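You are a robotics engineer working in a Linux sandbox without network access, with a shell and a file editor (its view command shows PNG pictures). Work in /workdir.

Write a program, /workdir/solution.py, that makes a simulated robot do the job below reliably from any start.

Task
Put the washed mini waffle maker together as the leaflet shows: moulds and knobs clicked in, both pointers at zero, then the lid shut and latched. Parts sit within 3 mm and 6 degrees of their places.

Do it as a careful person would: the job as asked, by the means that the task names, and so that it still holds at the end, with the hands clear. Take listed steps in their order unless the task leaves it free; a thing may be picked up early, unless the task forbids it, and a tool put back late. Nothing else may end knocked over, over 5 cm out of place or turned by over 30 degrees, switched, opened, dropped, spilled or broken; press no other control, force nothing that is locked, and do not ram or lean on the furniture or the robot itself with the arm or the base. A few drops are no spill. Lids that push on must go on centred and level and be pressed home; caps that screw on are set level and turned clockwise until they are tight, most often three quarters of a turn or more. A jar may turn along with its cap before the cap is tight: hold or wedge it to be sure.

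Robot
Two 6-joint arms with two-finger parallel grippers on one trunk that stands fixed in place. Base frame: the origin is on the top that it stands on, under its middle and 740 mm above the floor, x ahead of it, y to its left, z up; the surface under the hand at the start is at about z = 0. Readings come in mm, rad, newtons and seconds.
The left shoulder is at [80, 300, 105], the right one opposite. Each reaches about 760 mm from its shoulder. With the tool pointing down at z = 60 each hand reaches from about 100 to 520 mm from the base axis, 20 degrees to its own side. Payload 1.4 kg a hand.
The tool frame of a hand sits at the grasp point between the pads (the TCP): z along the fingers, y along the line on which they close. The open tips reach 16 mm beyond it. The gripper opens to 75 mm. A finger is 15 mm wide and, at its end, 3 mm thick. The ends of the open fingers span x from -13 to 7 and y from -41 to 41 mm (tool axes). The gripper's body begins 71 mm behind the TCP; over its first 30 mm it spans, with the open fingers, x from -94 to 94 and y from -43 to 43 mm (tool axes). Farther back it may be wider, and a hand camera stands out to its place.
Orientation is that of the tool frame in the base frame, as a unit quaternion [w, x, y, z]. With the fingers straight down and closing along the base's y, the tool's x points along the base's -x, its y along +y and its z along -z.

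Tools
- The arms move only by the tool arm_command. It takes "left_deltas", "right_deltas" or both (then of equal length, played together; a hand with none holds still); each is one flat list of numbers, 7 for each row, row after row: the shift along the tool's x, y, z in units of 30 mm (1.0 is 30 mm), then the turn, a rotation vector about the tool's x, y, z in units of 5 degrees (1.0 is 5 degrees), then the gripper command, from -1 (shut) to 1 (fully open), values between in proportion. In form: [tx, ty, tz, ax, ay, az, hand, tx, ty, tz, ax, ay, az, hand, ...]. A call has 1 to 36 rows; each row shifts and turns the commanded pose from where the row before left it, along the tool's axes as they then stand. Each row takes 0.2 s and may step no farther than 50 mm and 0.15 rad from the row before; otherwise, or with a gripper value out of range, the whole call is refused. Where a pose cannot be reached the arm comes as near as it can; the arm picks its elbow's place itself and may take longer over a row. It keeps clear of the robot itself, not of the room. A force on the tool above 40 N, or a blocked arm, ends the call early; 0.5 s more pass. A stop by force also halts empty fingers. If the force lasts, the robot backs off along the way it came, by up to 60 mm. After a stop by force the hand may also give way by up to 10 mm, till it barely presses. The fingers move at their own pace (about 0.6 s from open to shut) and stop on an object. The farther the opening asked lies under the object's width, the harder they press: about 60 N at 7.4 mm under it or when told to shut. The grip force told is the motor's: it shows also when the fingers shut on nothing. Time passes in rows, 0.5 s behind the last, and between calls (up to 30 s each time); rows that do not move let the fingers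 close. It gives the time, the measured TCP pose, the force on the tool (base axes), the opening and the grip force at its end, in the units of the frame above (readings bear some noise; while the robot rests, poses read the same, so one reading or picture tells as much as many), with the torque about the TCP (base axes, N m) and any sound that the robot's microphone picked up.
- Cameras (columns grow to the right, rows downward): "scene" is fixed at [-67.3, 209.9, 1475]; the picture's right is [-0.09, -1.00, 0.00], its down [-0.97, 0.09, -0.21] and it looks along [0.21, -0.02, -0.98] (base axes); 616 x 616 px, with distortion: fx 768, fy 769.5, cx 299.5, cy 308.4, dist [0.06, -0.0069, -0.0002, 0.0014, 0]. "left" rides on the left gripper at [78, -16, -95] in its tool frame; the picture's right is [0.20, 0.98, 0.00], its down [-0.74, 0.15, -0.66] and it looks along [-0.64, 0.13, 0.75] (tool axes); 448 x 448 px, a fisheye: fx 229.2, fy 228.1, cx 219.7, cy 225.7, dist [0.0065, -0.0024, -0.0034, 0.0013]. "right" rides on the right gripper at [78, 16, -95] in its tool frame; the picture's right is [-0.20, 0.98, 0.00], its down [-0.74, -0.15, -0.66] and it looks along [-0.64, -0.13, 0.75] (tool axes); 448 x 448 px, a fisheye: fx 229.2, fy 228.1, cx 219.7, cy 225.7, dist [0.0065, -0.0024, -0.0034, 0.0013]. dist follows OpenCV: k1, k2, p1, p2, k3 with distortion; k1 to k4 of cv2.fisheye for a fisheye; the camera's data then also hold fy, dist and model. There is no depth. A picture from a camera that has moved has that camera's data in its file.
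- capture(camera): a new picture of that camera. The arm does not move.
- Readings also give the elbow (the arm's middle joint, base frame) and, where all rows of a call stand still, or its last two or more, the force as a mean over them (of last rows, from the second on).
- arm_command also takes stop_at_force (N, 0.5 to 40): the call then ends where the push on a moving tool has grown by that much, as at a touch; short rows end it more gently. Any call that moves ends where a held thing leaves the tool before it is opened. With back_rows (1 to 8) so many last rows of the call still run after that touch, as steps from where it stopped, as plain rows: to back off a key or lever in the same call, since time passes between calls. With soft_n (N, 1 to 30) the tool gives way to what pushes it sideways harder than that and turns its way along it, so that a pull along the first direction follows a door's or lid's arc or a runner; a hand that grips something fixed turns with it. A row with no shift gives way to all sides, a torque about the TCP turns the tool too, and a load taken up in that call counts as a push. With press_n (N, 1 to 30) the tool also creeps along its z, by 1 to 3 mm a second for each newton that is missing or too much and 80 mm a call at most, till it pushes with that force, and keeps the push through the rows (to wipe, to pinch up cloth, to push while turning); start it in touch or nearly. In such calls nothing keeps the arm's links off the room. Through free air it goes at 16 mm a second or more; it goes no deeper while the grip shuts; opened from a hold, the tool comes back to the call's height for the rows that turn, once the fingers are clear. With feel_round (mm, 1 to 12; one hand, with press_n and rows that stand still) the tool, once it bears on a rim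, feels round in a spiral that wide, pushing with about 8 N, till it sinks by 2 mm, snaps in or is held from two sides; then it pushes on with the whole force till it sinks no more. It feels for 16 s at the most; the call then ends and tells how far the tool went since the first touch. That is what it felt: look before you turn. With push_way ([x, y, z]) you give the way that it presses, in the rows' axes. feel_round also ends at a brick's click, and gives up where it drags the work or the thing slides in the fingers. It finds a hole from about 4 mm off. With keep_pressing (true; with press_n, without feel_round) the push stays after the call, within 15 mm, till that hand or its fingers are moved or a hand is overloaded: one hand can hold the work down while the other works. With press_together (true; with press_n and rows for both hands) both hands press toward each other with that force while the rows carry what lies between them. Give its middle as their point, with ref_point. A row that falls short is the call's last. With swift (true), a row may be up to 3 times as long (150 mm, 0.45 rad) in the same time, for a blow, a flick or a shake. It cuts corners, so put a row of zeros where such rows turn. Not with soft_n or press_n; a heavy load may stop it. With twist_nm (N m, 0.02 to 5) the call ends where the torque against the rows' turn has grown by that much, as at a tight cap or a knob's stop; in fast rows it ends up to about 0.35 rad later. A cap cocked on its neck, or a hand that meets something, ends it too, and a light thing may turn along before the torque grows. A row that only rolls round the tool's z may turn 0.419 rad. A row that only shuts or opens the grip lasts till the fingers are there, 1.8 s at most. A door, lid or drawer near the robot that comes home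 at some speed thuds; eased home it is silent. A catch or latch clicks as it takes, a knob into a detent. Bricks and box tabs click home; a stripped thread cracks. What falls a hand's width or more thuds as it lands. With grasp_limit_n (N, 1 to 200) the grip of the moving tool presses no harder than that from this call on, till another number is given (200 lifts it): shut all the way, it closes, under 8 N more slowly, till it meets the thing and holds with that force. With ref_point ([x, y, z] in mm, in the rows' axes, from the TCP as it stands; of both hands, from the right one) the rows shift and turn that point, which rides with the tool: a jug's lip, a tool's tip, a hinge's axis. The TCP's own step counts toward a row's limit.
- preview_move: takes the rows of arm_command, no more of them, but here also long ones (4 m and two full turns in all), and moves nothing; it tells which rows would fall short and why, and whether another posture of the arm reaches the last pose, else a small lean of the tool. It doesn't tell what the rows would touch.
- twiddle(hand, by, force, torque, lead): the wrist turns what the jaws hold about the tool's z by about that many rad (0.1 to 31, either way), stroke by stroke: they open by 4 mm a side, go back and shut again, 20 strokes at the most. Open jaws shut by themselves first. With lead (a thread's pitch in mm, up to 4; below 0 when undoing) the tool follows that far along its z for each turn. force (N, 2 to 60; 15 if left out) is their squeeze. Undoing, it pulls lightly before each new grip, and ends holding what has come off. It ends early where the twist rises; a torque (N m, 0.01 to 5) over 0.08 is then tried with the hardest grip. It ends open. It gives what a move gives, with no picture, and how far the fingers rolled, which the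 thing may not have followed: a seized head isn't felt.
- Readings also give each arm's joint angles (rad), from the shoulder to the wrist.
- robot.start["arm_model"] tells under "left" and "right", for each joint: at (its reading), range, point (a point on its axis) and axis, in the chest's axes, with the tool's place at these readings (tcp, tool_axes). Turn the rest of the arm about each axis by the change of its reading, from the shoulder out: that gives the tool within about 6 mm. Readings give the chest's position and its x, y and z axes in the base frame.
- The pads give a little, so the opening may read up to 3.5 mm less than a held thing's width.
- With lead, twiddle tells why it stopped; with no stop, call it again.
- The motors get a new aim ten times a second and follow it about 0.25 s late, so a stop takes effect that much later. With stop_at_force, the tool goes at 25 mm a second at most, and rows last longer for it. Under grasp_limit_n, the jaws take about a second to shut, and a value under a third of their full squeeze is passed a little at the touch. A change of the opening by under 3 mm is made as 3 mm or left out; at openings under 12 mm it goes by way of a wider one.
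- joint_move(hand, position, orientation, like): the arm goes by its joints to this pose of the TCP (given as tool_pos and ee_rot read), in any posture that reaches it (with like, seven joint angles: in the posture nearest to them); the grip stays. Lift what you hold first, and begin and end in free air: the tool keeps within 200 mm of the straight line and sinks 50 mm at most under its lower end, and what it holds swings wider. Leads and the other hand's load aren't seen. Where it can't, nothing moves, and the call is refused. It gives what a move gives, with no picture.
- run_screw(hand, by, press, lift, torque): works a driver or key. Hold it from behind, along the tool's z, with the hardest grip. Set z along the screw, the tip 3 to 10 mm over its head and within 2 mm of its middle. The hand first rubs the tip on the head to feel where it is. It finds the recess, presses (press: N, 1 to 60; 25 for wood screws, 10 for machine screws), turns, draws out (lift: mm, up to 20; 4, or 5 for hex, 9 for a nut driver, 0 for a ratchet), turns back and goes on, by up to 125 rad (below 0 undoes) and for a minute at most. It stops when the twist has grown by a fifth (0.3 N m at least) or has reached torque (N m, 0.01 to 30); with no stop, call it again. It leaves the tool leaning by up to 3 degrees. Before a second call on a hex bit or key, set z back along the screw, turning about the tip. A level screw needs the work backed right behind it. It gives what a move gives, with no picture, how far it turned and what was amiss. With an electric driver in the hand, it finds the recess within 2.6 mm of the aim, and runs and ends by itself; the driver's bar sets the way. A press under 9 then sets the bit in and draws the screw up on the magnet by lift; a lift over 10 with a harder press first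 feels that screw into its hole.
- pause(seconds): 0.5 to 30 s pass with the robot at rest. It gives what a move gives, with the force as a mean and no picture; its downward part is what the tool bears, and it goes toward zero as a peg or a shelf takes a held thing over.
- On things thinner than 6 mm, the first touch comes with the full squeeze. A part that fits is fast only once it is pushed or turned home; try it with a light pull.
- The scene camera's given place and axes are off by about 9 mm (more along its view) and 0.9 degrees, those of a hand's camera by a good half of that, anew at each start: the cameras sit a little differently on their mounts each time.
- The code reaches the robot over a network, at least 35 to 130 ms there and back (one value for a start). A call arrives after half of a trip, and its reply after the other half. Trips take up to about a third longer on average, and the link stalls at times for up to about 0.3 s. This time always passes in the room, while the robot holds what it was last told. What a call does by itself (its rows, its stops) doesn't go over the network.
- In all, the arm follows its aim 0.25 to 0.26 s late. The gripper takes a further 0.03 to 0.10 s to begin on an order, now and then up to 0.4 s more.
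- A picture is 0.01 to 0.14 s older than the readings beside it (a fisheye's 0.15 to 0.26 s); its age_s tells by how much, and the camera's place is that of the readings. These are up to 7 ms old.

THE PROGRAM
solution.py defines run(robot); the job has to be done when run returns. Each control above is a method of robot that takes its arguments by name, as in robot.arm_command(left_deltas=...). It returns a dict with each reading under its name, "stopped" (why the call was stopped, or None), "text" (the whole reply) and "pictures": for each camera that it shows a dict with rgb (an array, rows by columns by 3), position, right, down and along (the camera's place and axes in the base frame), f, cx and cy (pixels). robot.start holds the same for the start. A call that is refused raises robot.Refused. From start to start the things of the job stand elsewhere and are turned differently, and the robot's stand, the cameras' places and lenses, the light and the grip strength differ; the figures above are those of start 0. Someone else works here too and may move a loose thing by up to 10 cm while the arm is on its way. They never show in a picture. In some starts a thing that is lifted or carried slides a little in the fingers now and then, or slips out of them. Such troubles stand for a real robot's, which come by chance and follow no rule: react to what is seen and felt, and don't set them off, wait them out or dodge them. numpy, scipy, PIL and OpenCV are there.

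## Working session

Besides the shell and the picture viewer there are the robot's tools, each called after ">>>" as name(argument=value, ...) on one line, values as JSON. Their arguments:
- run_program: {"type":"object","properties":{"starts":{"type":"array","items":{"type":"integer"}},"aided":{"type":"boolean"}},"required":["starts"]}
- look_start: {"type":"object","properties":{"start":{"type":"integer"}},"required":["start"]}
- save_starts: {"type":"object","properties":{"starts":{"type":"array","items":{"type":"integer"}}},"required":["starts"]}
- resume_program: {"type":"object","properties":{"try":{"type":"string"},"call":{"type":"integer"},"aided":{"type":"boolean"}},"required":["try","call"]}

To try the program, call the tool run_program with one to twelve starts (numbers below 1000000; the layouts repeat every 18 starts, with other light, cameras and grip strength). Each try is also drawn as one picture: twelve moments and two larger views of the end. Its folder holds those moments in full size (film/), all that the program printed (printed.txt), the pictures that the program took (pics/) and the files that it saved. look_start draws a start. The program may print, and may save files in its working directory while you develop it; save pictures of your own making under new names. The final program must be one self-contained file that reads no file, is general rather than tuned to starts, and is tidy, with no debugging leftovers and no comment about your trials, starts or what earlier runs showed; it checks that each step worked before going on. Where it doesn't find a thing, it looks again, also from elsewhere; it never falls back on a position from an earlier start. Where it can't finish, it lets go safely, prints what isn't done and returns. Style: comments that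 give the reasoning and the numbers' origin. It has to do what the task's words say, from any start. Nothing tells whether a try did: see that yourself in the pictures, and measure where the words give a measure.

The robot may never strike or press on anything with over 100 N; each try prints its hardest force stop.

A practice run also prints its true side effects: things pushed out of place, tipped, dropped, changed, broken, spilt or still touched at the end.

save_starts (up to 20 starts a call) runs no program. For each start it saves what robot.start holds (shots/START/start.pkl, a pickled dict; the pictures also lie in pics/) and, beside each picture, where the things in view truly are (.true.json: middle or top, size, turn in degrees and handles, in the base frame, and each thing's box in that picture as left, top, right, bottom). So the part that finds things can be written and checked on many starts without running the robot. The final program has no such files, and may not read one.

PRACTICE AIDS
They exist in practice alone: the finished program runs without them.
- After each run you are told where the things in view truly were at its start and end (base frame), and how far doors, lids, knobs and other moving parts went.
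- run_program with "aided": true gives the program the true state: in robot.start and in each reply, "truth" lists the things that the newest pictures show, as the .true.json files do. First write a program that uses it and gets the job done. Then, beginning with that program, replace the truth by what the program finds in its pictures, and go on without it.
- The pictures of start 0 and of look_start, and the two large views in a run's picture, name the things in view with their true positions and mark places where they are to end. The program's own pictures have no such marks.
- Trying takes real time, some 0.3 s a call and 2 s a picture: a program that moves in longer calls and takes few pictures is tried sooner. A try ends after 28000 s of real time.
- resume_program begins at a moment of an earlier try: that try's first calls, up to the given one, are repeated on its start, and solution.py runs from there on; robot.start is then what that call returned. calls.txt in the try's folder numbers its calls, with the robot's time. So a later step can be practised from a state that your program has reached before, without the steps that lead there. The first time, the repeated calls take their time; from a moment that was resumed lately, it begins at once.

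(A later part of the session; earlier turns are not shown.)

>>> run_program(starts=[159,160,161,162,163,164,165,166,167,168,169,170], aided=true)

```text
start 159: the program ran to its end; ended at 1674 s after 845 calls; force stops 0; side effects: none; picture: runs/057_start159/film.png
truly, at the start (base frame, mm): mini waffle maker middle [352.0, 510.0, 28.0], turned -84.0 degrees; drip trough middle [168.0, 452.0, 8.0], turned -83.0 degrees; drip trough middle [263.0, 247.0, 8.0], turned -92.0 degrees; corner cup middle [175.0, 386.0, 8.0], turned -84.0 degrees; corner cup middle [162.0, 310.0, 8.0], turned -57.0 degrees; corner cup middle [326.0, 122.0, 8.0], turned -110.0 degrees; corner cup middle [473.0, 158.0, 8.0], turned -74.0 degrees; mini mould middle [156.0, 132.0, 7.0], turned -91.0 degrees; mini mould middle [216.0, 8.0, 7.0], turned -55.0 degrees; mini mould middle [400.0, 195.0, 7.0], turned -110.0 degrees; mini mould middle [315.0, 41.0, 7.0], turned -99.0 degrees; mini mould middle [421.0, 90.0, 7.0], turned -96.0 degrees; mini mould middle [409.0, 3.0, 7.0], turned -81.0 degrees; mini mould middle [509.0, 79.0, 7.0], turned -85.0 degrees; mini mould middle [612.0, 3.0, 7.0], turned -119.0 degrees; heat knob middle [154.0, 250.0, 9.0], turned -119.0 degrees
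truly, at the end (base frame, mm): mini waffle maker middle [359.0, 476.0, 28.0], turned -92.0 degrees; drip trough middle [300.0, 485.0, 44.0], turned -92.0 degrees; corner cup middle [301.0, 544.0, 44.0], turned -179.0 degrees; corner cup middle [298.0, 428.0, 44.0], turned 67.0 degrees; heat knob middle [255.0, 534.0, 46.0], turned -92.0 degrees; timer knob middle [252.0, 440.0, 46.0], turned -91.0 degrees; big waffle middle [358.0, -410.0, 19.0], turned -90.0 degrees; raspberry middle [403.0, -170.0, 14.0], turned 63.0 degrees; raspberry middle [353.0, -170.0, 14.0], turned -78.0 degrees; breakfast plate middle [358.0, -410.0, 8.0], turned -90.0 degrees; blueberry middle [453.0, -170.0, 12.0], turned 94.0 degrees; raspberry middle [303.0, -170.0, 14.0], turned 141.0 degrees; blueberry middle [403.0, -121.0, 12.0], turned 0.0 degrees; raspberry middle [353.0, -121.0, 14.0], turned -31.0 degrees; fruit dish middle [378.0, -121.0, 6.0], turned -90.0 degrees; blueberry middle [453.0, -121.0, 12.0], turned 141.0 degrees
truly, parts that move: waffle maker lid turns from 0 (shut) to 180 (open) degrees: 180 at the start, -0 to 180 on the way, -0 at the end; lid latch turns from 0 (shut) to 90 (open) degrees: 90 at the start, -0 to 90 on the way, -0 at the end
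undone []
real 2414 cpu 113 pics 132

start 160: the program ran to its end; ended at 1516 s after 771 calls; force stops 1, the hardest at 40 N; side effects: none; picture: runs/057_start160/film.png
truly, at the start (base frame, mm): mini waffle maker middle [391.0, 408.0, 28.0], turned -92.0 degrees; drip trough middle [213.0, 355.0, 8.0], turned -102.0 degrees; drip trough middle [265.0, 199.0, 8.0], turned -92.0 degrees; corner cup middle [304.0, 124.0, 8.0], turned -94.0 degrees; corner cup middle [237.0, 135.0, 8.0], turned -88.0 degrees; corner cup middle [323.0, 60.0, 8.0], turned -95.0 degrees; corner cup middle [521.0, 79.0, 8.0], turned -86.0 degrees; mini mould middle [135.0, 34.0, 7.0], turned -72.0 degrees; mini mould middle [225.0, -7.0, 7.0], turned -89.0 degrees; mini mould middle [339.0, -16.0, 7.0], turned -81.0 degrees; mini mould middle [337.0, -101.0, 7.0], turned -91.0 degrees; mini mould middle [431.0, -14.0, 7.0], turned -85.0 degrees; mini mould middle [412.0, -99.0, 7.0], turned -79.0 degrees; mini mould middle [403.0, 70.0, 7.0], turned -58.0 degrees; mini mould middle [562.0, -50.0, 7.0], turned -104.0 degrees; heat knob middle [117.0, 176.0, 9.0], turned -118.0 degrees
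truly, at the end (base frame, mm): mini waffle maker middle [389.0, 388.0, 28.0], turned -92.0 degrees; drip trough middle [330.0, 398.0, 44.0], turned -92.0 degrees; heat knob middle [285.0, 446.0, 46.0], turned -93.0 degrees; timer knob middle [282.0, 352.0, 46.0], turned -91.0 degrees; raspberry middle [403.0, -270.0, 14.0], turned 63.0 degrees; raspberry middle [353.0, -270.0, 14.0], turned -78.0 degrees; blueberry middle [453.0, -270.0, 12.0], turned 94.0 degrees; blueberry middle [403.0, -221.0, 12.0], turned 0.0 degrees; raspberry middle [353.0, -221.0, 14.0], turned -31.0 degrees; fruit dish middle [378.0, -221.0, 6.0], turned -90.0 degrees; blueberry middle [453.0, -221.0, 12.0], turned 141.0 degrees; raspberry middle [303.0, -270.0, 14.0], turned 141.0 degrees; raspberry middle [303.0, -221.0, 14.0], turned -172.0 degrees; blueberry middle [403.0, -172.0, 12.0], turned 47.0 degrees; butter ball middle [503.0, -221.0, 13.0], turned 0.0 degrees; raspberry middle [353.0, -172.0, 14.0], turned 16.0 degrees
truly, parts that move: waffle maker lid turns from 0 (shut) to 180 (open) degrees: 180 at the start, -0 to 180 on the way, -0 at the end; lid latch turns from 0 (shut) to 90 (open) degrees: 90 at the start, 0 to 90 on the way, 0 at the end
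Trying again: the arm was stopped: stopped in row 6 (left hand): the held thing left the tool; the commanded pose is now the measured one
Trying again: the drip trough is not seen under the hand
undone []
real 2378 cpu 141 pics 129

start 161: the program ran to its end; ended at 1611 s after 836 calls; force stops 0; side effects: none; picture: runs/057_start161/film.png
truly, at the start (base frame, mm): mini waffle maker middle [381.0, 409.0, 28.0], turned -85.0 degrees; drip trough middle [275.0, 254.0, 8.0], turned -87.0 degrees; drip trough middle [270.0, 133.0, 8.0], turned -96.0 degrees; corner cup middle [183.0, 214.0, 8.0], turned -122.0 degrees; corner cup middle [175.0, 96.0, 8.0], turned -98.0 degrees; corner cup middle [440.0, 93.0, 8.0], turned -122.0 degrees; corner cup middle [365.0, 115.0, 8.0], turned -100.0 degrees; mini mould middle [182.0, -14.0, 7.0], turned -79.0 degrees; mini mould middle [170.0, -112.0, 7.0], turned -68.0 degrees; mini mould middle [341.0, -16.0, 7.0], turned -102.0 degrees; mini mould middle [333.0, -96.0, 7.0], turned -90.0 degrees; mini mould middle [421.0, 15.0, 7.0], turned -93.0 degrees; mini mould middle [414.0, -95.0, 7.0], turned -83.0 degrees; mini mould middle [546.0, -13.0, 7.0], turned -85.0 degrees; mini mould middle [642.0, -68.0, 7.0], turned -112.0 degrees; heat knob middle [224.0, 55.0, 9.0], turned -111.0 degrees
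truly, at the end (base frame, mm): mini waffle maker middle [387.0, 392.0, 28.0], turned -91.0 degrees; drip trough middle [327.0, 402.0, 44.0], turned -91.0 degrees; corner cup middle [328.0, 460.0, 44.0], turned -68.0 degrees; corner cup middle [326.0, 344.0, 44.0], turned -48.0 degrees; heat knob middle [282.0, 449.0, 46.0], turned -91.0 degrees; timer knob middle [280.0, 355.0, 46.0], turned -92.0 degrees; raspberry middle [403.0, -270.0, 14.0], turned 63.0 degrees; raspberry middle [353.0, -270.0, 14.0], turned -78.0 degrees; blueberry middle [453.0, -270.0, 12.0], turned 94.0 degrees; blueberry middle [403.0, -221.0, 12.0], turned 0.0 degrees; raspberry middle [353.0, -221.0, 14.0], turned -31.0 degrees; fruit dish middle [378.0, -221.0, 6.0], turned -90.0 degrees; blueberry middle [453.0, -221.0, 12.0], turned 141.0 degrees; raspberry middle [303.0, -270.0, 14.0], turned 141.0 degrees; raspberry middle [303.0, -221.0, 14.0], turned -172.0 degrees; blueberry middle [403.0, -172.0, 12.0], turned 47.0 degrees
truly, parts that move: waffle maker lid turns from 0 (shut) to 180 (open) degrees: 180 at the start, 34.5 to 180 on the way, 34.5 at the end; lid latch turns from 0 (shut) to 90 (open) degrees: 90 at the start, -0 to 90 on the way, -0 at the end
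Trying again: the arm was stopped: stopped in row 3 (left hand): the held thing left the tool; the commanded pose is now the measured one
undone []
real 2461 cpu 145 pics 142

start 162: the program ran to its end; ended at 1304 s after 667 calls; force stops 0; side effects: none; picture: runs/057_start162/film.png
truly, at the start (base frame, mm): mini waffle maker middle [382.0, 513.0, 28.0], turned -92.0 degrees; drip trough middle [260.0, 326.0, 8.0], turned -91.0 degrees; drip trough middle [153.0, 271.0, 8.0], turned -58.0 degrees; corner cup middle [180.0, 443.0, 8.0], turned -62.0 degrees; corner cup middle [256.0, 239.0, 8.0], turned -72.0 degrees; corner cup middle [358.0, 185.0, 8.0], turned -87.0 degrees; corner cup middle [485.0, 183.0, 8.0], turned -100.0 degrees; mini mould middle [132.0, 112.0, 7.0], turned -80.0 degrees; mini mould middle [239.0, 34.0, 7.0], turned -120.0 degrees; mini mould middle [416.0, 185.0, 7.0], turned -95.0 degrees; mini mould middle [339.0, 13.0, 7.0], turned -100.0 degrees; mini mould middle [380.0, 90.0, 7.0], turned -81.0 degrees; mini mould middle [418.0, 4.0, 7.0], turned -90.0 degrees; mini mould middle [532.0, 89.0, 7.0], turned -96.0 degrees; mini mould middle [520.0, 10.0, 7.0], turned -98.0 degrees; heat knob middle [312.0, 207.0, 9.0], turned -92.0 degrees
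truly, at the end (base frame, mm): mini waffle maker middle [382.0, 478.0, 28.0], turned -92.0 degrees; drip trough middle [322.0, 488.0, 44.0], turned -92.0 degrees; heat knob middle [278.0, 537.0, 46.0], turned -92.0 degrees; timer knob middle [275.0, 443.0, 46.0], turned -92.0 degrees; raspberry middle [403.0, -170.0, 14.0], turned 63.0 degrees; big waffle middle [358.0, -410.0, 19.0], turned -90.0 degrees; raspberry middle [353.0, -170.0, 14.0], turned -78.0 degrees; blueberry middle [453.0, -170.0, 12.0], turned 94.0 degrees; breakfast plate middle [358.0, -410.0, 8.0], turned -90.0 degrees; raspberry middle [303.0, -170.0, 14.0], turned 141.0 degrees; blueberry middle [403.0, -121.0, 12.0], turned 0.0 degrees; raspberry middle [353.0, -121.0, 14.0], turned -31.0 degrees; fruit dish middle [378.0, -121.0, 6.0], turned -90.0 degrees; blueberry middle [453.0, -121.0, 12.0], turned 141.0 degrees; raspberry middle [253.0, -170.0, 14.0], turned 0.0 degrees; raspberry middle [303.0, -121.0, 14.0], turned -172.0 degrees
truly, parts that move: waffle maker lid turns from 0 (shut) to 180 (open) degrees: 180 at the start, -0 to 180 on the way, -0 at the end; lid latch turns from 0 (shut) to 90 (open) degrees: 90 at the start, 90 to 90 on the way, 90 at the end
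Trying again: the arm was stopped: stopped in row 9 (left hand): the held thing left the tool; the commanded pose is now the measured one
undone []
real 1969 cpu 104 pics 115

start 163: the program ran to its end; ended at 1470 s after 741 calls; force stops 0; side effects: none; picture: runs/057_start163/film.png
truly, at the start (base frame, mm): mini waffle maker middle [385.0, 391.0, 28.0], turned -82.0 degrees; drip trough middle [183.0, 321.0, 8.0], turned -114.0 degrees; drip trough middle [144.0, 179.0, 8.0], turned -58.0 degrees; corner cup middle [246.0, 198.0, 8.0], turned -52.0 degrees; corner cup middle [215.0, 124.0, 8.0], turned -80.0 degrees; corner cup middle [330.0, 63.0, 8.0], turned -72.0 degrees; corner cup middle [481.0, 59.0, 8.0], turned -103.0 degrees; mini mould middle [157.0, -10.0, 7.0], turned -73.0 degrees; mini mould middle [254.0, -66.0, 7.0], turned -101.0 degrees; mini mould middle [338.0, -6.0, 7.0], turned -92.0 degrees; mini mould middle [343.0, -83.0, 7.0], turned -83.0 degrees; mini mould middle [420.0, 85.0, 7.0], turned -85.0 degrees; mini mould middle [431.0, -62.0, 7.0], turned -97.0 degrees; mini mould middle [527.0, -16.0, 7.0], turned -94.0 degrees; mini mould middle [591.0, -110.0, 7.0], turned -110.0 degrees; heat knob middle [166.0, 90.0, 9.0], turned -110.0 degrees
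truly, at the end (base frame, mm): mini waffle maker middle [396.0, 370.0, 28.0], turned -93.0 degrees; drip trough middle [337.0, 382.0, 44.0], turned 86.0 degrees; corner cup middle [333.0, 324.0, 44.0], turned -70.0 degrees; corner cup middle [501.0, 315.0, 44.0], turned -126.0 degrees; mini mould middle [453.0, 340.0, 43.0], turned -93.0 degrees; mini mould middle [384.0, 344.0, 43.0], turned -3.0 degrees; mini mould middle [453.0, 340.0, 58.0], turned -3.0 degrees; mini mould middle [384.0, 344.0, 58.0], turned -3.0 degrees; heat knob middle [293.0, 431.0, 46.0], turned -93.0 degrees; timer knob middle [288.0, 337.0, 46.0], turned -93.0 degrees; raspberry middle [403.0, -270.0, 14.0], turned 63.0 degrees; raspberry middle [353.0, -270.0, 14.0], turned -78.0 degrees; blueberry middle [453.0, -270.0, 12.0], turned 94.0 degrees; blueberry middle [403.0, -221.0, 12.0], turned 0.0 degrees; raspberry middle [353.0, -221.0, 14.0], turned -31.0 degrees; fruit dish middle [378.0, -221.0, 6.0], turned -90.0 degrees
Trying again: the fingers met something over the mould
undone []
real 2220 cpu 101 pics 128

start 164: the program ran to its end; ended at 1582 s after 777 calls; force stops 0; side effects: none; picture: runs/057_start164/film.png
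truly, at the start (base frame, mm): mini waffle maker middle [359.0, 398.0, 28.0], turned -81.0 degrees; drip trough middle [169.0, 285.0, 8.0], turned -91.0 degrees; drip trough middle [275.0, 162.0, 8.0], turned -74.0 degrees; corner cup middle [206.0, 182.0, 8.0], turned -66.0 degrees; corner cup middle [123.0, 168.0, 8.0], turned -78.0 degrees; corner cup middle [330.0, 85.0, 8.0], turned -94.0 degrees; corner cup middle [491.0, 65.0, 8.0], turned -102.0 degrees; mini mould middle [140.0, 70.0, 7.0], turned -105.0 degrees; mini mould middle [136.0, -92.0, 7.0], turned -105.0 degrees; mini mould middle [334.0, -15.0, 7.0], turned -93.0 degrees; mini mould middle [249.0, -17.0, 7.0], turned -78.0 degrees; mini mould middle [422.0, 87.0, 7.0], turned -64.0 degrees; mini mould middle [384.0, -99.0, 7.0], turned -103.0 degrees; mini mould middle [567.0, 3.0, 7.0], turned -105.0 degrees; mini mould middle [464.0, -44.0, 7.0], turned -94.0 degrees; heat knob middle [230.0, 94.0, 9.0], turned -95.0 degrees
truly, at the end (base frame, mm): mini waffle maker middle [371.0, 376.0, 28.0], turned -92.0 degrees; drip trough middle [312.0, 387.0, 44.0], turned -91.0 degrees; drip trough middle [479.0, 382.0, 44.0], turned -92.0 degrees; corner cup middle [310.0, 329.0, 44.0], turned -25.0 degrees; corner cup middle [480.0, 439.0, 46.0], turned -63.0 degrees; corner cup middle [477.0, 324.0, 44.0], turned 2.0 degrees; corner cup middle [313.0, 445.0, 44.0], turned -21.0 degrees; mini mould middle [360.0, 350.0, 43.0], turned -92.0 degrees; mini mould middle [429.0, 348.0, 43.0], turned -2.0 degrees; mini mould middle [362.0, 420.0, 43.0], turned -2.0 degrees; mini mould middle [432.0, 418.0, 43.0], turned -2.0 degrees; mini mould middle [356.0, 236.0, 43.0], turned -2.0 degrees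; mini mould middle [426.0, 234.0, 43.0], turned -92.0 degrees; mini mould middle [353.0, 166.0, 43.0], turned -92.0 degrees; mini mould middle [423.0, 164.0, 43.0], turned -92.0 degrees; heat knob middle [230.0, 94.0, 9.0], turned -95.0 degrees
Trying again: the mould has shifted in the fingers
Trying again: the corner cup stays 9 mm over its seat
Trying again: the hand has no free way to (476, 440, 94)
Trying again: the hand has no free way to (477, 440, 95)
Trying again: the hand has no free way to (477, 440, 95)
Trying again: the hand has no free way to (477, 440, 94)
Trying again: the hand has no free way to (478, 440, 95)
Trying again: the hand has no free way to (477, 440, 94)
Trying again: the hand has no free way to (476, 440, 94)
Trying again: the hand has no free way to (477, 440, 95)
Trying again: the hand has no free way to (477, 440, 94)
Stopped: a corner cup could not be put into its seat
undone ['corner cup (1) not seated', 'heat knob (1) not seated', 'timer knob (1) not seated', 'lid not shut', 'lid not latched']
real 2242 cpu 112 pics 141

start 165: the program ran to its end; ended at 1403 s after 699 calls; force stops 0; side effects: none; picture: runs/057_start165/film.png
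truly, at the start (base frame, mm): mini waffle maker middle [389.0, 508.0, 28.0], turned -93.0 degrees; drip trough middle [265.0, 339.0, 8.0], turned -80.0 degrees; drip trough middle [163.0, 243.0, 8.0], turned -107.0 degrees; corner cup middle [174.0, 451.0, 8.0], turned -64.0 degrees; corner cup middle [223.0, 263.0, 8.0], turned -51.0 degrees; corner cup middle [260.0, 204.0, 8.0], turned -85.0 degrees; corner cup middle [383.0, 216.0, 8.0], turned -79.0 degrees; mini mould middle [145.0, 125.0, 7.0], turned -98.0 degrees; mini mould middle [223.0, 61.0, 7.0], turned -93.0 degrees; mini mould middle [325.0, 80.0, 7.0], turned -91.0 degrees; mini mould middle [334.0, 1.0, 7.0], turned -90.0 degrees; mini mould middle [402.0, 94.0, 7.0], turned -81.0 degrees; mini mould middle [410.0, 2.0, 7.0], turned -93.0 degrees; mini mould middle [501.0, 81.0, 7.0], turned -78.0 degrees; mini mould middle [606.0, 11.0, 7.0], turned -73.0 degrees; heat knob middle [331.0, 168.0, 9.0], turned -61.0 degrees
truly, at the end (base frame, mm): mini waffle maker middle [390.0, 475.0, 28.0], turned -92.0 degrees; drip trough middle [330.0, 486.0, 44.0], turned -92.0 degrees; corner cup middle [328.0, 428.0, 44.0], turned 78.0 degrees; corner cup middle [495.0, 422.0, 44.0], turned 5.0 degrees; mini mould middle [448.0, 447.0, 43.0], turned -2.0 degrees; mini mould middle [378.0, 449.0, 43.0], turned -2.0 degrees; mini mould middle [448.0, 447.0, 58.0], turned 87.0 degrees; mini mould middle [378.0, 449.0, 58.0], turned 87.0 degrees; heat knob middle [286.0, 535.0, 46.0], turned -92.0 degrees; timer knob middle [282.0, 441.0, 46.0], turned -91.0 degrees; big waffle middle [358.0, -410.0, 19.0], turned -90.0 degrees; raspberry middle [403.0, -170.0, 14.0], turned 63.0 degrees; raspberry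 middle [353.0, -170.0, 14.0], turned -78.0 degrees; breakfast plate middle [358.0, -410.0, 8.0], turned -90.0 degrees; blueberry middle [453.0, -170.0, 12.0], turned 94.0 degrees; raspberry middle [303.0, -170.0, 14.0], turned 141.0 degrees
Trying again: the mould has shifted in the fingers
Trying again: the corner cup has shifted in the fingers
undone []
real 2129 cpu 100 pics 115

start 166: the program ran to its end; ended at 1484 s after 774 calls; force stops 1, the hardest at 40 N; side effects: none; picture: runs/057_start166/film.png
truly, at the start (base frame, mm): mini waffle maker middle [390.0, 415.0, 28.0], turned -87.0 degrees; drip trough middle [274.0, 220.0, 8.0], turned -91.0 degrees; drip trough middle [281.0, 134.0, 8.0], turned -98.0 degrees; corner cup middle [202.0, 230.0, 8.0], turned -65.0 degrees; corner cup middle [225.0, 130.0, 8.0], turned -58.0 degrees; corner cup middle [442.0, 109.0, 8.0], turned -97.0 degrees; corner cup middle [411.0, 35.0, 8.0], turned -91.0 degrees; mini mould middle [166.0, 36.0, 7.0], turned -93.0 degrees; mini mould middle [155.0, -100.0, 7.0], turned -117.0 degrees; mini mould middle [258.0, -9.0, 7.0], turned -70.0 degrees; mini mould middle [272.0, -102.0, 7.0], turned -91.0 degrees; mini mould middle [430.0, -26.0, 7.0], turned -88.0 degrees; mini mould middle [408.0, -99.0, 7.0], turned -84.0 degrees; mini mould middle [553.0, -19.0, 7.0], turned -93.0 degrees; mini mould middle [518.0, -97.0, 7.0], turned -102.0 degrees; heat knob middle [356.0, 1.0, 9.0], turned -66.0 degrees
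truly, at the end (base frame, mm): mini waffle maker middle [397.0, 380.0, 28.0], turned -92.0 degrees; drip trough middle [337.0, 390.0, 44.0], turned -91.0 degrees; heat knob middle [292.0, 438.0, 46.0], turned -92.0 degrees; timer knob middle [290.0, 344.0, 46.0], turned -92.0 degrees; raspberry middle [403.0, -270.0, 14.0], turned 63.0 degrees; raspberry middle [353.0, -270.0, 14.0], turned -78.0 degrees; blueberry middle [453.0, -270.0, 12.0], turned 94.0 degrees; blueberry middle [403.0, -221.0, 12.0], turned 0.0 degrees; raspberry middle [353.0, -221.0, 14.0], turned -31.0 degrees; fruit dish middle [378.0, -221.0, 6.0], turned -90.0 degrees; blueberry middle [453.0, -221.0, 12.0], turned 141.0 degrees; raspberry middle [303.0, -270.0, 14.0], turned 141.0 degrees; raspberry middle [303.0, -221.0, 14.0], turned -172.0 degrees; blueberry middle [403.0, -172.0, 12.0], turned 47.0 degrees; butter ball middle [503.0, -221.0, 13.0], turned 0.0 degrees; raspberry middle [353.0, -172.0, 14.0], turned 16.0 degrees
truly, parts that move: waffle maker lid turns from 0 (shut) to 180 (open) degrees: 180 at the start, -0 to 180 on the way, -0 at the end; lid latch turns from 0 (shut) to 90 (open) degrees: 90 at the start, 90 to 90 on the way, 90 at the end
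undone []
real 2213 cpu 102 pics 124

start 167: the program ran to its end; ended at 2024 s after 1012 calls; force stops 0; side effects: none; picture: runs/057_start167/film.png
truly, at the start (base frame, mm): mini waffle maker middle [361.0, 416.0, 28.0], turned -87.0 degrees; drip trough middle [176.0, 295.0, 8.0], turned -116.0 degrees; drip trough middle [267.0, 146.0, 8.0], turned -86.0 degrees; corner cup middle [254.0, 212.0, 8.0], turned -77.0 degrees; corner cup middle [207.0, 219.0, 8.0], turned -102.0 degrees; corner cup middle [340.0, 63.0, 8.0], turned -117.0 degrees; corner cup middle [423.0, 133.0, 8.0], turned -86.0 degrees; mini mould middle [151.0, -4.0, 7.0], turned -99.0 degrees; mini mould middle [258.0, -98.0, 7.0], turned -93.0 degrees; mini mould middle [240.0, -19.0, 7.0], turned -100.0 degrees; mini mould middle [340.0, -102.0, 7.0], turned -89.0 degrees; mini mould middle [410.0, 50.0, 7.0], turned -111.0 degrees; mini mould middle [428.0, -63.0, 7.0], turned -96.0 degrees; mini mould middle [607.0, 3.0, 7.0], turned -82.0 degrees; mini mould middle [529.0, -82.0, 7.0], turned -105.0 degrees; heat knob middle [190.0, 160.0, 9.0], turned -73.0 degrees
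truly, at the end (base frame, mm): mini waffle maker middle [367.0, 385.0, 28.0], turned -92.0 degrees; drip trough middle [308.0, 396.0, 44.0], turned -92.0 degrees; heat knob middle [263.0, 445.0, 46.0], turned -93.0 degrees; timer knob middle [260.0, 351.0, 46.0], turned -93.0 degrees; raspberry middle [403.0, -270.0, 14.0], turned 63.0 degrees; raspberry middle [353.0, -270.0, 14.0], turned -78.0 degrees; blueberry middle [453.0, -270.0, 12.0], turned 94.0 degrees; blueberry middle [403.0, -221.0, 12.0], turned 0.0 degrees; raspberry middle [353.0, -221.0, 14.0], turned -31.0 degrees; fruit dish middle [378.0, -221.0, 6.0], turned -90.0 degrees; blueberry middle [453.0, -221.0, 12.0], turned 141.0 degrees; raspberry middle [303.0, -270.0, 14.0], turned 141.0 degrees; raspberry middle [303.0, -221.0, 14.0], turned -172.0 degrees; blueberry middle [403.0, -172.0, 12.0], turned 47.0 degrees; butter ball middle [503.0, -221.0, 13.0], turned 0.0 degrees; raspberry middle [353.0, -172.0, 14.0], turned 16.0 degrees
truly, parts that move: waffle maker lid turns from 0 (shut) to 180 (open) degrees: 180 at the start, -0 to 180 on the way, -0 at the end; lid latch turns from 0 (shut) to 90 (open) degrees: 90 at the start, 90 to 90 on the way, 90 at the end
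undone []
real 2857 cpu 179 pics 159

start 168: the program ran to its end; ended at 1445 s after 718 calls; force stops 0; side effects: none; picture: runs/057_start168/film.png
truly, at the start (base frame, mm): mini waffle maker middle [382.0, 488.0, 28.0], turned -92.0 degrees; drip trough middle [185.0, 434.0, 8.0], turned -89.0 degrees; drip trough middle [146.0, 312.0, 8.0], turned -88.0 degrees; corner cup middle [226.0, 325.0, 8.0], turned -70.0 degrees; corner cup middle [163.0, 203.0, 8.0], turned -56.0 degrees; corner cup middle [257.0, 243.0, 8.0], turned -62.0 degrees; corner cup middle [485.0, 194.0, 8.0], turned -94.0 degrees; mini mould middle [264.0, 93.0, 7.0], turned -90.0 degrees; mini mould middle [132.0, 120.0, 7.0], turned -101.0 degrees; mini mould middle [409.0, 163.0, 7.0], turned -99.0 degrees; mini mould middle [327.0, 10.0, 7.0], turned -82.0 degrees; mini mould middle [383.0, 86.0, 7.0], turned -94.0 degrees; mini mould middle [415.0, 8.0, 7.0], turned -93.0 degrees; mini mould middle [495.0, 99.0, 7.0], turned -87.0 degrees; mini mould middle [584.0, 63.0, 7.0], turned -76.0 degrees; heat knob middle [229.0, 187.0, 9.0], turned -72.0 degrees
truly, at the end (base frame, mm): mini waffle maker middle [353.0, 432.0, 28.0], turned -83.0 degrees; drip trough middle [293.0, 434.0, 44.0], turned -83.0 degrees; heat knob middle [241.0, 475.0, 46.0], turned -83.0 degrees; timer knob middle [253.0, 382.0, 46.0], turned -83.0 degrees; raspberry middle [403.0, -170.0, 14.0], turned 63.0 degrees; big waffle middle [358.0, -410.0, 19.0], turned -90.0 degrees; raspberry middle [353.0, -170.0, 14.0], turned -78.0 degrees; breakfast plate middle [358.0, -410.0, 8.0], turned -90.0 degrees; blueberry middle [453.0, -170.0, 12.0], turned 94.0 degrees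; raspberry middle [303.0, -170.0, 14.0], turned 141.0 degrees; blueberry middle [403.0, -121.0, 12.0], turned 0.0 degrees; raspberry middle [353.0, -121.0, 14.0], turned -31.0 degrees; fruit dish middle [378.0, -121.0, 6.0], turned -90.0 degrees; blueberry middle [453.0, -121.0, 12.0], turned 141.0 degrees; raspberry middle [253.0, -170.0, 14.0], turned 0.0 degrees; raspberry middle [303.0, -121.0, 14.0], turned -172.0 degrees
truly, parts that move: waffle maker lid turns from 0 (shut) to 180 (open) degrees: 180 at the start, -0 to 180 on the way, -0 at the end; lid latch turns from 0 (shut) to 90 (open) degrees: 90 at the start, 90 to 90 on the way, 90 at the end
Trying again: the hand has no free way to (97, 387, 44)
Trying again: the hand stays 25 mm from its aim
undone []
real 2110 cpu 131 pics 126

start 169: the program ran to its end; ended at 1864 s after 840 calls; force stops 0; side effects: none; picture: runs/057_start169/film.png
truly, at the start (base frame, mm): mini waffle maker middle [354.0, 390.0, 28.0], turned -81.0 degrees; drip trough middle [267.0, 227.0, 8.0], turned -90.0 degrees; drip trough middle [266.0, 131.0, 8.0], turned -96.0 degrees; corner cup middle [173.0, 211.0, 8.0], turned -67.0 degrees; corner cup middle [200.0, 114.0, 8.0], turned -92.0 degrees; corner cup middle [327.0, 80.0, 8.0], turned -68.0 degrees; corner cup middle [495.0, 82.0, 8.0], turned -100.0 degrees; mini mould middle [149.0, 14.0, 7.0], turned -92.0 degrees; mini mould middle [146.0, -82.0, 7.0], turned -103.0 degrees; mini mould middle [254.0, -40.0, 7.0], turned -61.0 degrees; mini mould middle [338.0, -56.0, 7.0], turned -104.0 degrees; mini mould middle [425.0, -12.0, 7.0], turned -81.0 degrees; mini mould middle [418.0, -96.0, 7.0], turned -90.0 degrees;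 mini mould middle [576.0, -35.0, 7.0], turned -90.0 degrees; mini mould middle [491.0, -96.0, 7.0], turned -87.0 degrees; heat knob middle [215.0, 36.0, 9.0], turned -57.0 degrees
truly, at the end (base frame, mm): mini waffle maker middle [367.0, 368.0, 28.0], turned -94.0 degrees; drip trough middle [308.0, 381.0, 44.0], turned -94.0 degrees; heat knob middle [265.0, 431.0, 46.0], turned -94.0 degrees; timer knob middle [258.0, 337.0, 46.0], turned -95.0 degrees; raspberry middle [403.0, -270.0, 14.0], turned 63.0 degrees; raspberry middle [353.0, -270.0, 14.0], turned -78.0 degrees; blueberry middle [453.0, -270.0, 12.0], turned 94.0 degrees; blueberry middle [403.0, -221.0, 12.0], turned 0.0 degrees; raspberry middle [353.0, -221.0, 14.0], turned -31.0 degrees; fruit dish middle [378.0, -221.0, 6.0], turned -90.0 degrees; blueberry middle [453.0, -221.0, 12.0], turned 141.0 degrees; raspberry middle [303.0, -270.0, 14.0], turned 141.0 degrees; raspberry middle [303.0, -221.0, 14.0], turned -172.0 degrees; blueberry middle [403.0, -172.0, 12.0], turned 47.0 degrees; butter ball middle [503.0, -221.0, 13.0], turned 0.0 degrees; raspberry middle [353.0, -172.0, 14.0], turned 16.0 degrees
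truly, parts that move: waffle maker lid turns from 0 (shut) to 180 (open) degrees: 180 at the start, -0 to 180 on the way, -0 at the end; lid latch turns from 0 (shut) to 90 (open) degrees: 0 at the start, 0 to 0 on the way, 0 at the end
Trying again: the mould has shifted in the fingers
Trying again: the arm was stopped: stopped in row 8 (left hand): the held thing left the tool; the commanded pose is now the measured one
undone []
real 2697 cpu 193 pics 161

start 170: the program ran to its end; ended at 1554 s after 773 calls; force stops 1, the hardest at 40 N; side effects: none; picture: runs/057_start170/film.png
truly, at the start (base frame, mm): mini waffle maker middle [374.0, 480.0, 28.0], turned -84.0 degrees; drip trough middle [195.0, 428.0, 8.0], turned -88.0 degrees; drip trough middle [162.0, 248.0, 8.0], turned -79.0 degrees; corner cup middle [124.0, 453.0, 8.0], turned -54.0 degrees; corner cup middle [247.0, 281.0, 8.0], turned -65.0 degrees; corner cup middle [243.0, 225.0, 8.0], turned -84.0 degrees; corner cup middle [492.0, 127.0, 8.0], turned -119.0 degrees; mini mould middle [143.0, 110.0, 7.0], turned -68.0 degrees; mini mould middle [256.0, 39.0, 7.0], turned -88.0 degrees; mini mould middle [343.0, 93.0, 7.0], turned -95.0 degrees; mini mould middle [347.0, -3.0, 7.0], turned -92.0 degrees; mini mould middle [419.0, 112.0, 7.0], turned -79.0 degrees; mini mould middle [428.0, 1.0, 7.0], turned -91.0 degrees; mini mould middle [572.0, 82.0, 7.0], turned -97.0 degrees; mini mould middle [580.0, -10.0, 7.0], turned -92.0 degrees; heat knob middle [211.0, 122.0, 9.0], turned -90.0 degrees
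truly, at the end (base frame, mm): mini waffle maker middle [382.0, 462.0, 28.0], turned -93.0 degrees; drip trough middle [323.0, 475.0, 44.0], turned -93.0 degrees; corner cup middle [326.0, 532.0, 44.0], turned -142.0 degrees; corner cup middle [319.0, 416.0, 44.0], turned 83.0 degrees; heat knob middle [280.0, 524.0, 46.0], turned -93.0 degrees; timer knob middle [274.0, 430.0, 46.0], turned -94.0 degrees; big waffle middle [358.0, -410.0, 19.0], turned -90.0 degrees; raspberry middle [403.0, -170.0, 14.0], turned 63.0 degrees; raspberry middle [353.0, -170.0, 14.0], turned -78.0 degrees; breakfast plate middle [358.0, -410.0, 8.0], turned -90.0 degrees; blueberry middle [453.0, -170.0, 12.0], turned 94.0 degrees; raspberry middle [303.0, -170.0, 14.0], turned 141.0 degrees; blueberry middle [403.0, -121.0, 12.0], turned 0.0 degrees; raspberry middle [353.0, -121.0, 14.0], turned -31.0 degrees; fruit dish middle [378.0, -121.0, 6.0], turned -90.0 degrees; blueberry middle [453.0, -121.0, 12.0], turned 141.0 degrees
truly, parts that move: waffle maker lid turns from 0 (shut) to 180 (open) degrees: 180 at the start, -0 to 180 on the way, -0 at the end; lid latch turns from 0 (shut) to 90 (open) degrees: 90 at the start, 90 to 90 on the way, 90 at the end
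Trying again: the mould does not go into its seat
Trying again: the arm was stopped: stopped in row 7 (left hand): the held thing left the tool; the commanded pose is now the measured one
Trying again: the corner cup has shifted in the fingers
undone []
real 2365 cpu 124 pics 131
```

```bash
cd /workdir; ls runs | tail -15; wc -l src/*; for s in 159 160 161 162 163 164 165 166 167 168 169 170; do echo == $s; grep -E "FINAL|SOUND|click|undone" runs/057_start$s/notes.txt | tail -4 | cut -c1-260; done
```

```text
054_start154
055_start151
056_start151
057_start159
057_start160
057_start161
057_start162
057_start163
057_start164
057_start165
057_start166
057_start167
057_start168
057_start169
057_start170
   126 src/10_geometry.py
   355 src/20_arm.py
   183 src/30_vision.py
   158 src/40_maker.py
   374 src/50_parts.py
   129 src/60_room.py
   303 src/70_plan.py
   702 src/80_job.py
   253 src/85_lid.py
  2583 total
== 159
743 p126   FINAL mini mould [342.0, 266.0, 43.0] tilt 0 yaw -91.00
743 p126   FINAL heat knob [255.0, 534.0, 46.0] tilt 0 yaw -92.00
781 p127   SOUND ['heard: thud']
831 p130   SOUND ['heard: click']
== 160
608 p119   FINAL mini mould [372.0, 179.0, 43.0] tilt 0 yaw -92.00
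608 p119   FINAL heat knob [286.0, 448.0, 46.0] tilt 0 yaw -93.00
701 p124   SOUND ['heard: thud']
757 p127   SOUND ['heard: click']
== 161
672 p132   FINAL mini mould [372.0, 183.0, 43.0] tilt 0 yaw -91.00
672 p132   FINAL heat knob [282.0, 451.0, 46.0] tilt 0 yaw -91.00
767 p137   SOUND ['heard: thud']
822 p140   SOUND ['heard: click']
== 162
561 p109   FINAL mini mould [362.0, 269.0, 43.0] tilt 0 yaw -92.00
561 p109   FINAL heat knob [279.0, 539.0, 46.0] tilt 0 yaw -92.00
600 p110   SOUND ['heard: thud']
654 p113   SOUND ['heard: click']
== 163
633 p122   FINAL mini mould [374.0, 161.0, 43.0] tilt 0 yaw -93.00
633 p122   FINAL heat knob [293.0, 431.0, 46.0] tilt 0 yaw -93.00
675 p123   SOUND ['heard: thud']
728 p126   SOUND ['heard: click']
== 164
== 165
600 p109   FINAL mini mould [371.0, 265.0, 43.0] tilt 0 yaw -92.00
600 p109   FINAL heat knob [286.0, 535.0, 46.0] tilt 0 yaw -92.00
636 p110   SOUND ['heard: thud']
685 p113   SOUND ['heard: click']
== 166
669 p118   FINAL mini mould [381.0, 170.0, 43.0] tilt 0 yaw -1.00
669 p118   FINAL heat knob [292.0, 438.0, 46.0] tilt 0 yaw -92.00
708 p119   SOUND ['heard: thud']
761 p122   SOUND ['heard: click']
== 167
867 p149   FINAL mini mould [349.0, 176.0, 43.0] tilt 0 yaw -92.00
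867 p149   FINAL heat knob [263.0, 445.0, 46.0] tilt 0 yaw -93.00
948 p154   SOUND ['heard: thud']
998 p157   SOUND ['heard: click']
== 168
611 p120   FINAL mini mould [368.0, 222.0, 43.0] tilt 0 yaw 7.00
611 p120   FINAL heat knob [241.0, 475.0, 46.0] tilt 0 yaw -83.00
652 p121   SOUND ['heard: thud']
705 p124   SOUND ['heard: click']
== 169
734 p155   FINAL heat knob [265.0, 431.0, 46.0] tilt 0 yaw -94.00
734 p155   FINAL timer knob [259.0, 337.0, 46.0] tilt 0 yaw -95.00
773 p156   SOUND ['heard: thud']
827 p159   SOUND ['heard: click']
== 170
667 p125   FINAL mini mould [360.0, 254.0, 43.0] tilt 0 yaw -93.00
667 p125   FINAL heat knob [280.0, 525.0, 46.0] tilt 0 yaw -92.00
708 p126   SOUND ['heard: thud']
760 p129   SOUND ['heard: click']
```

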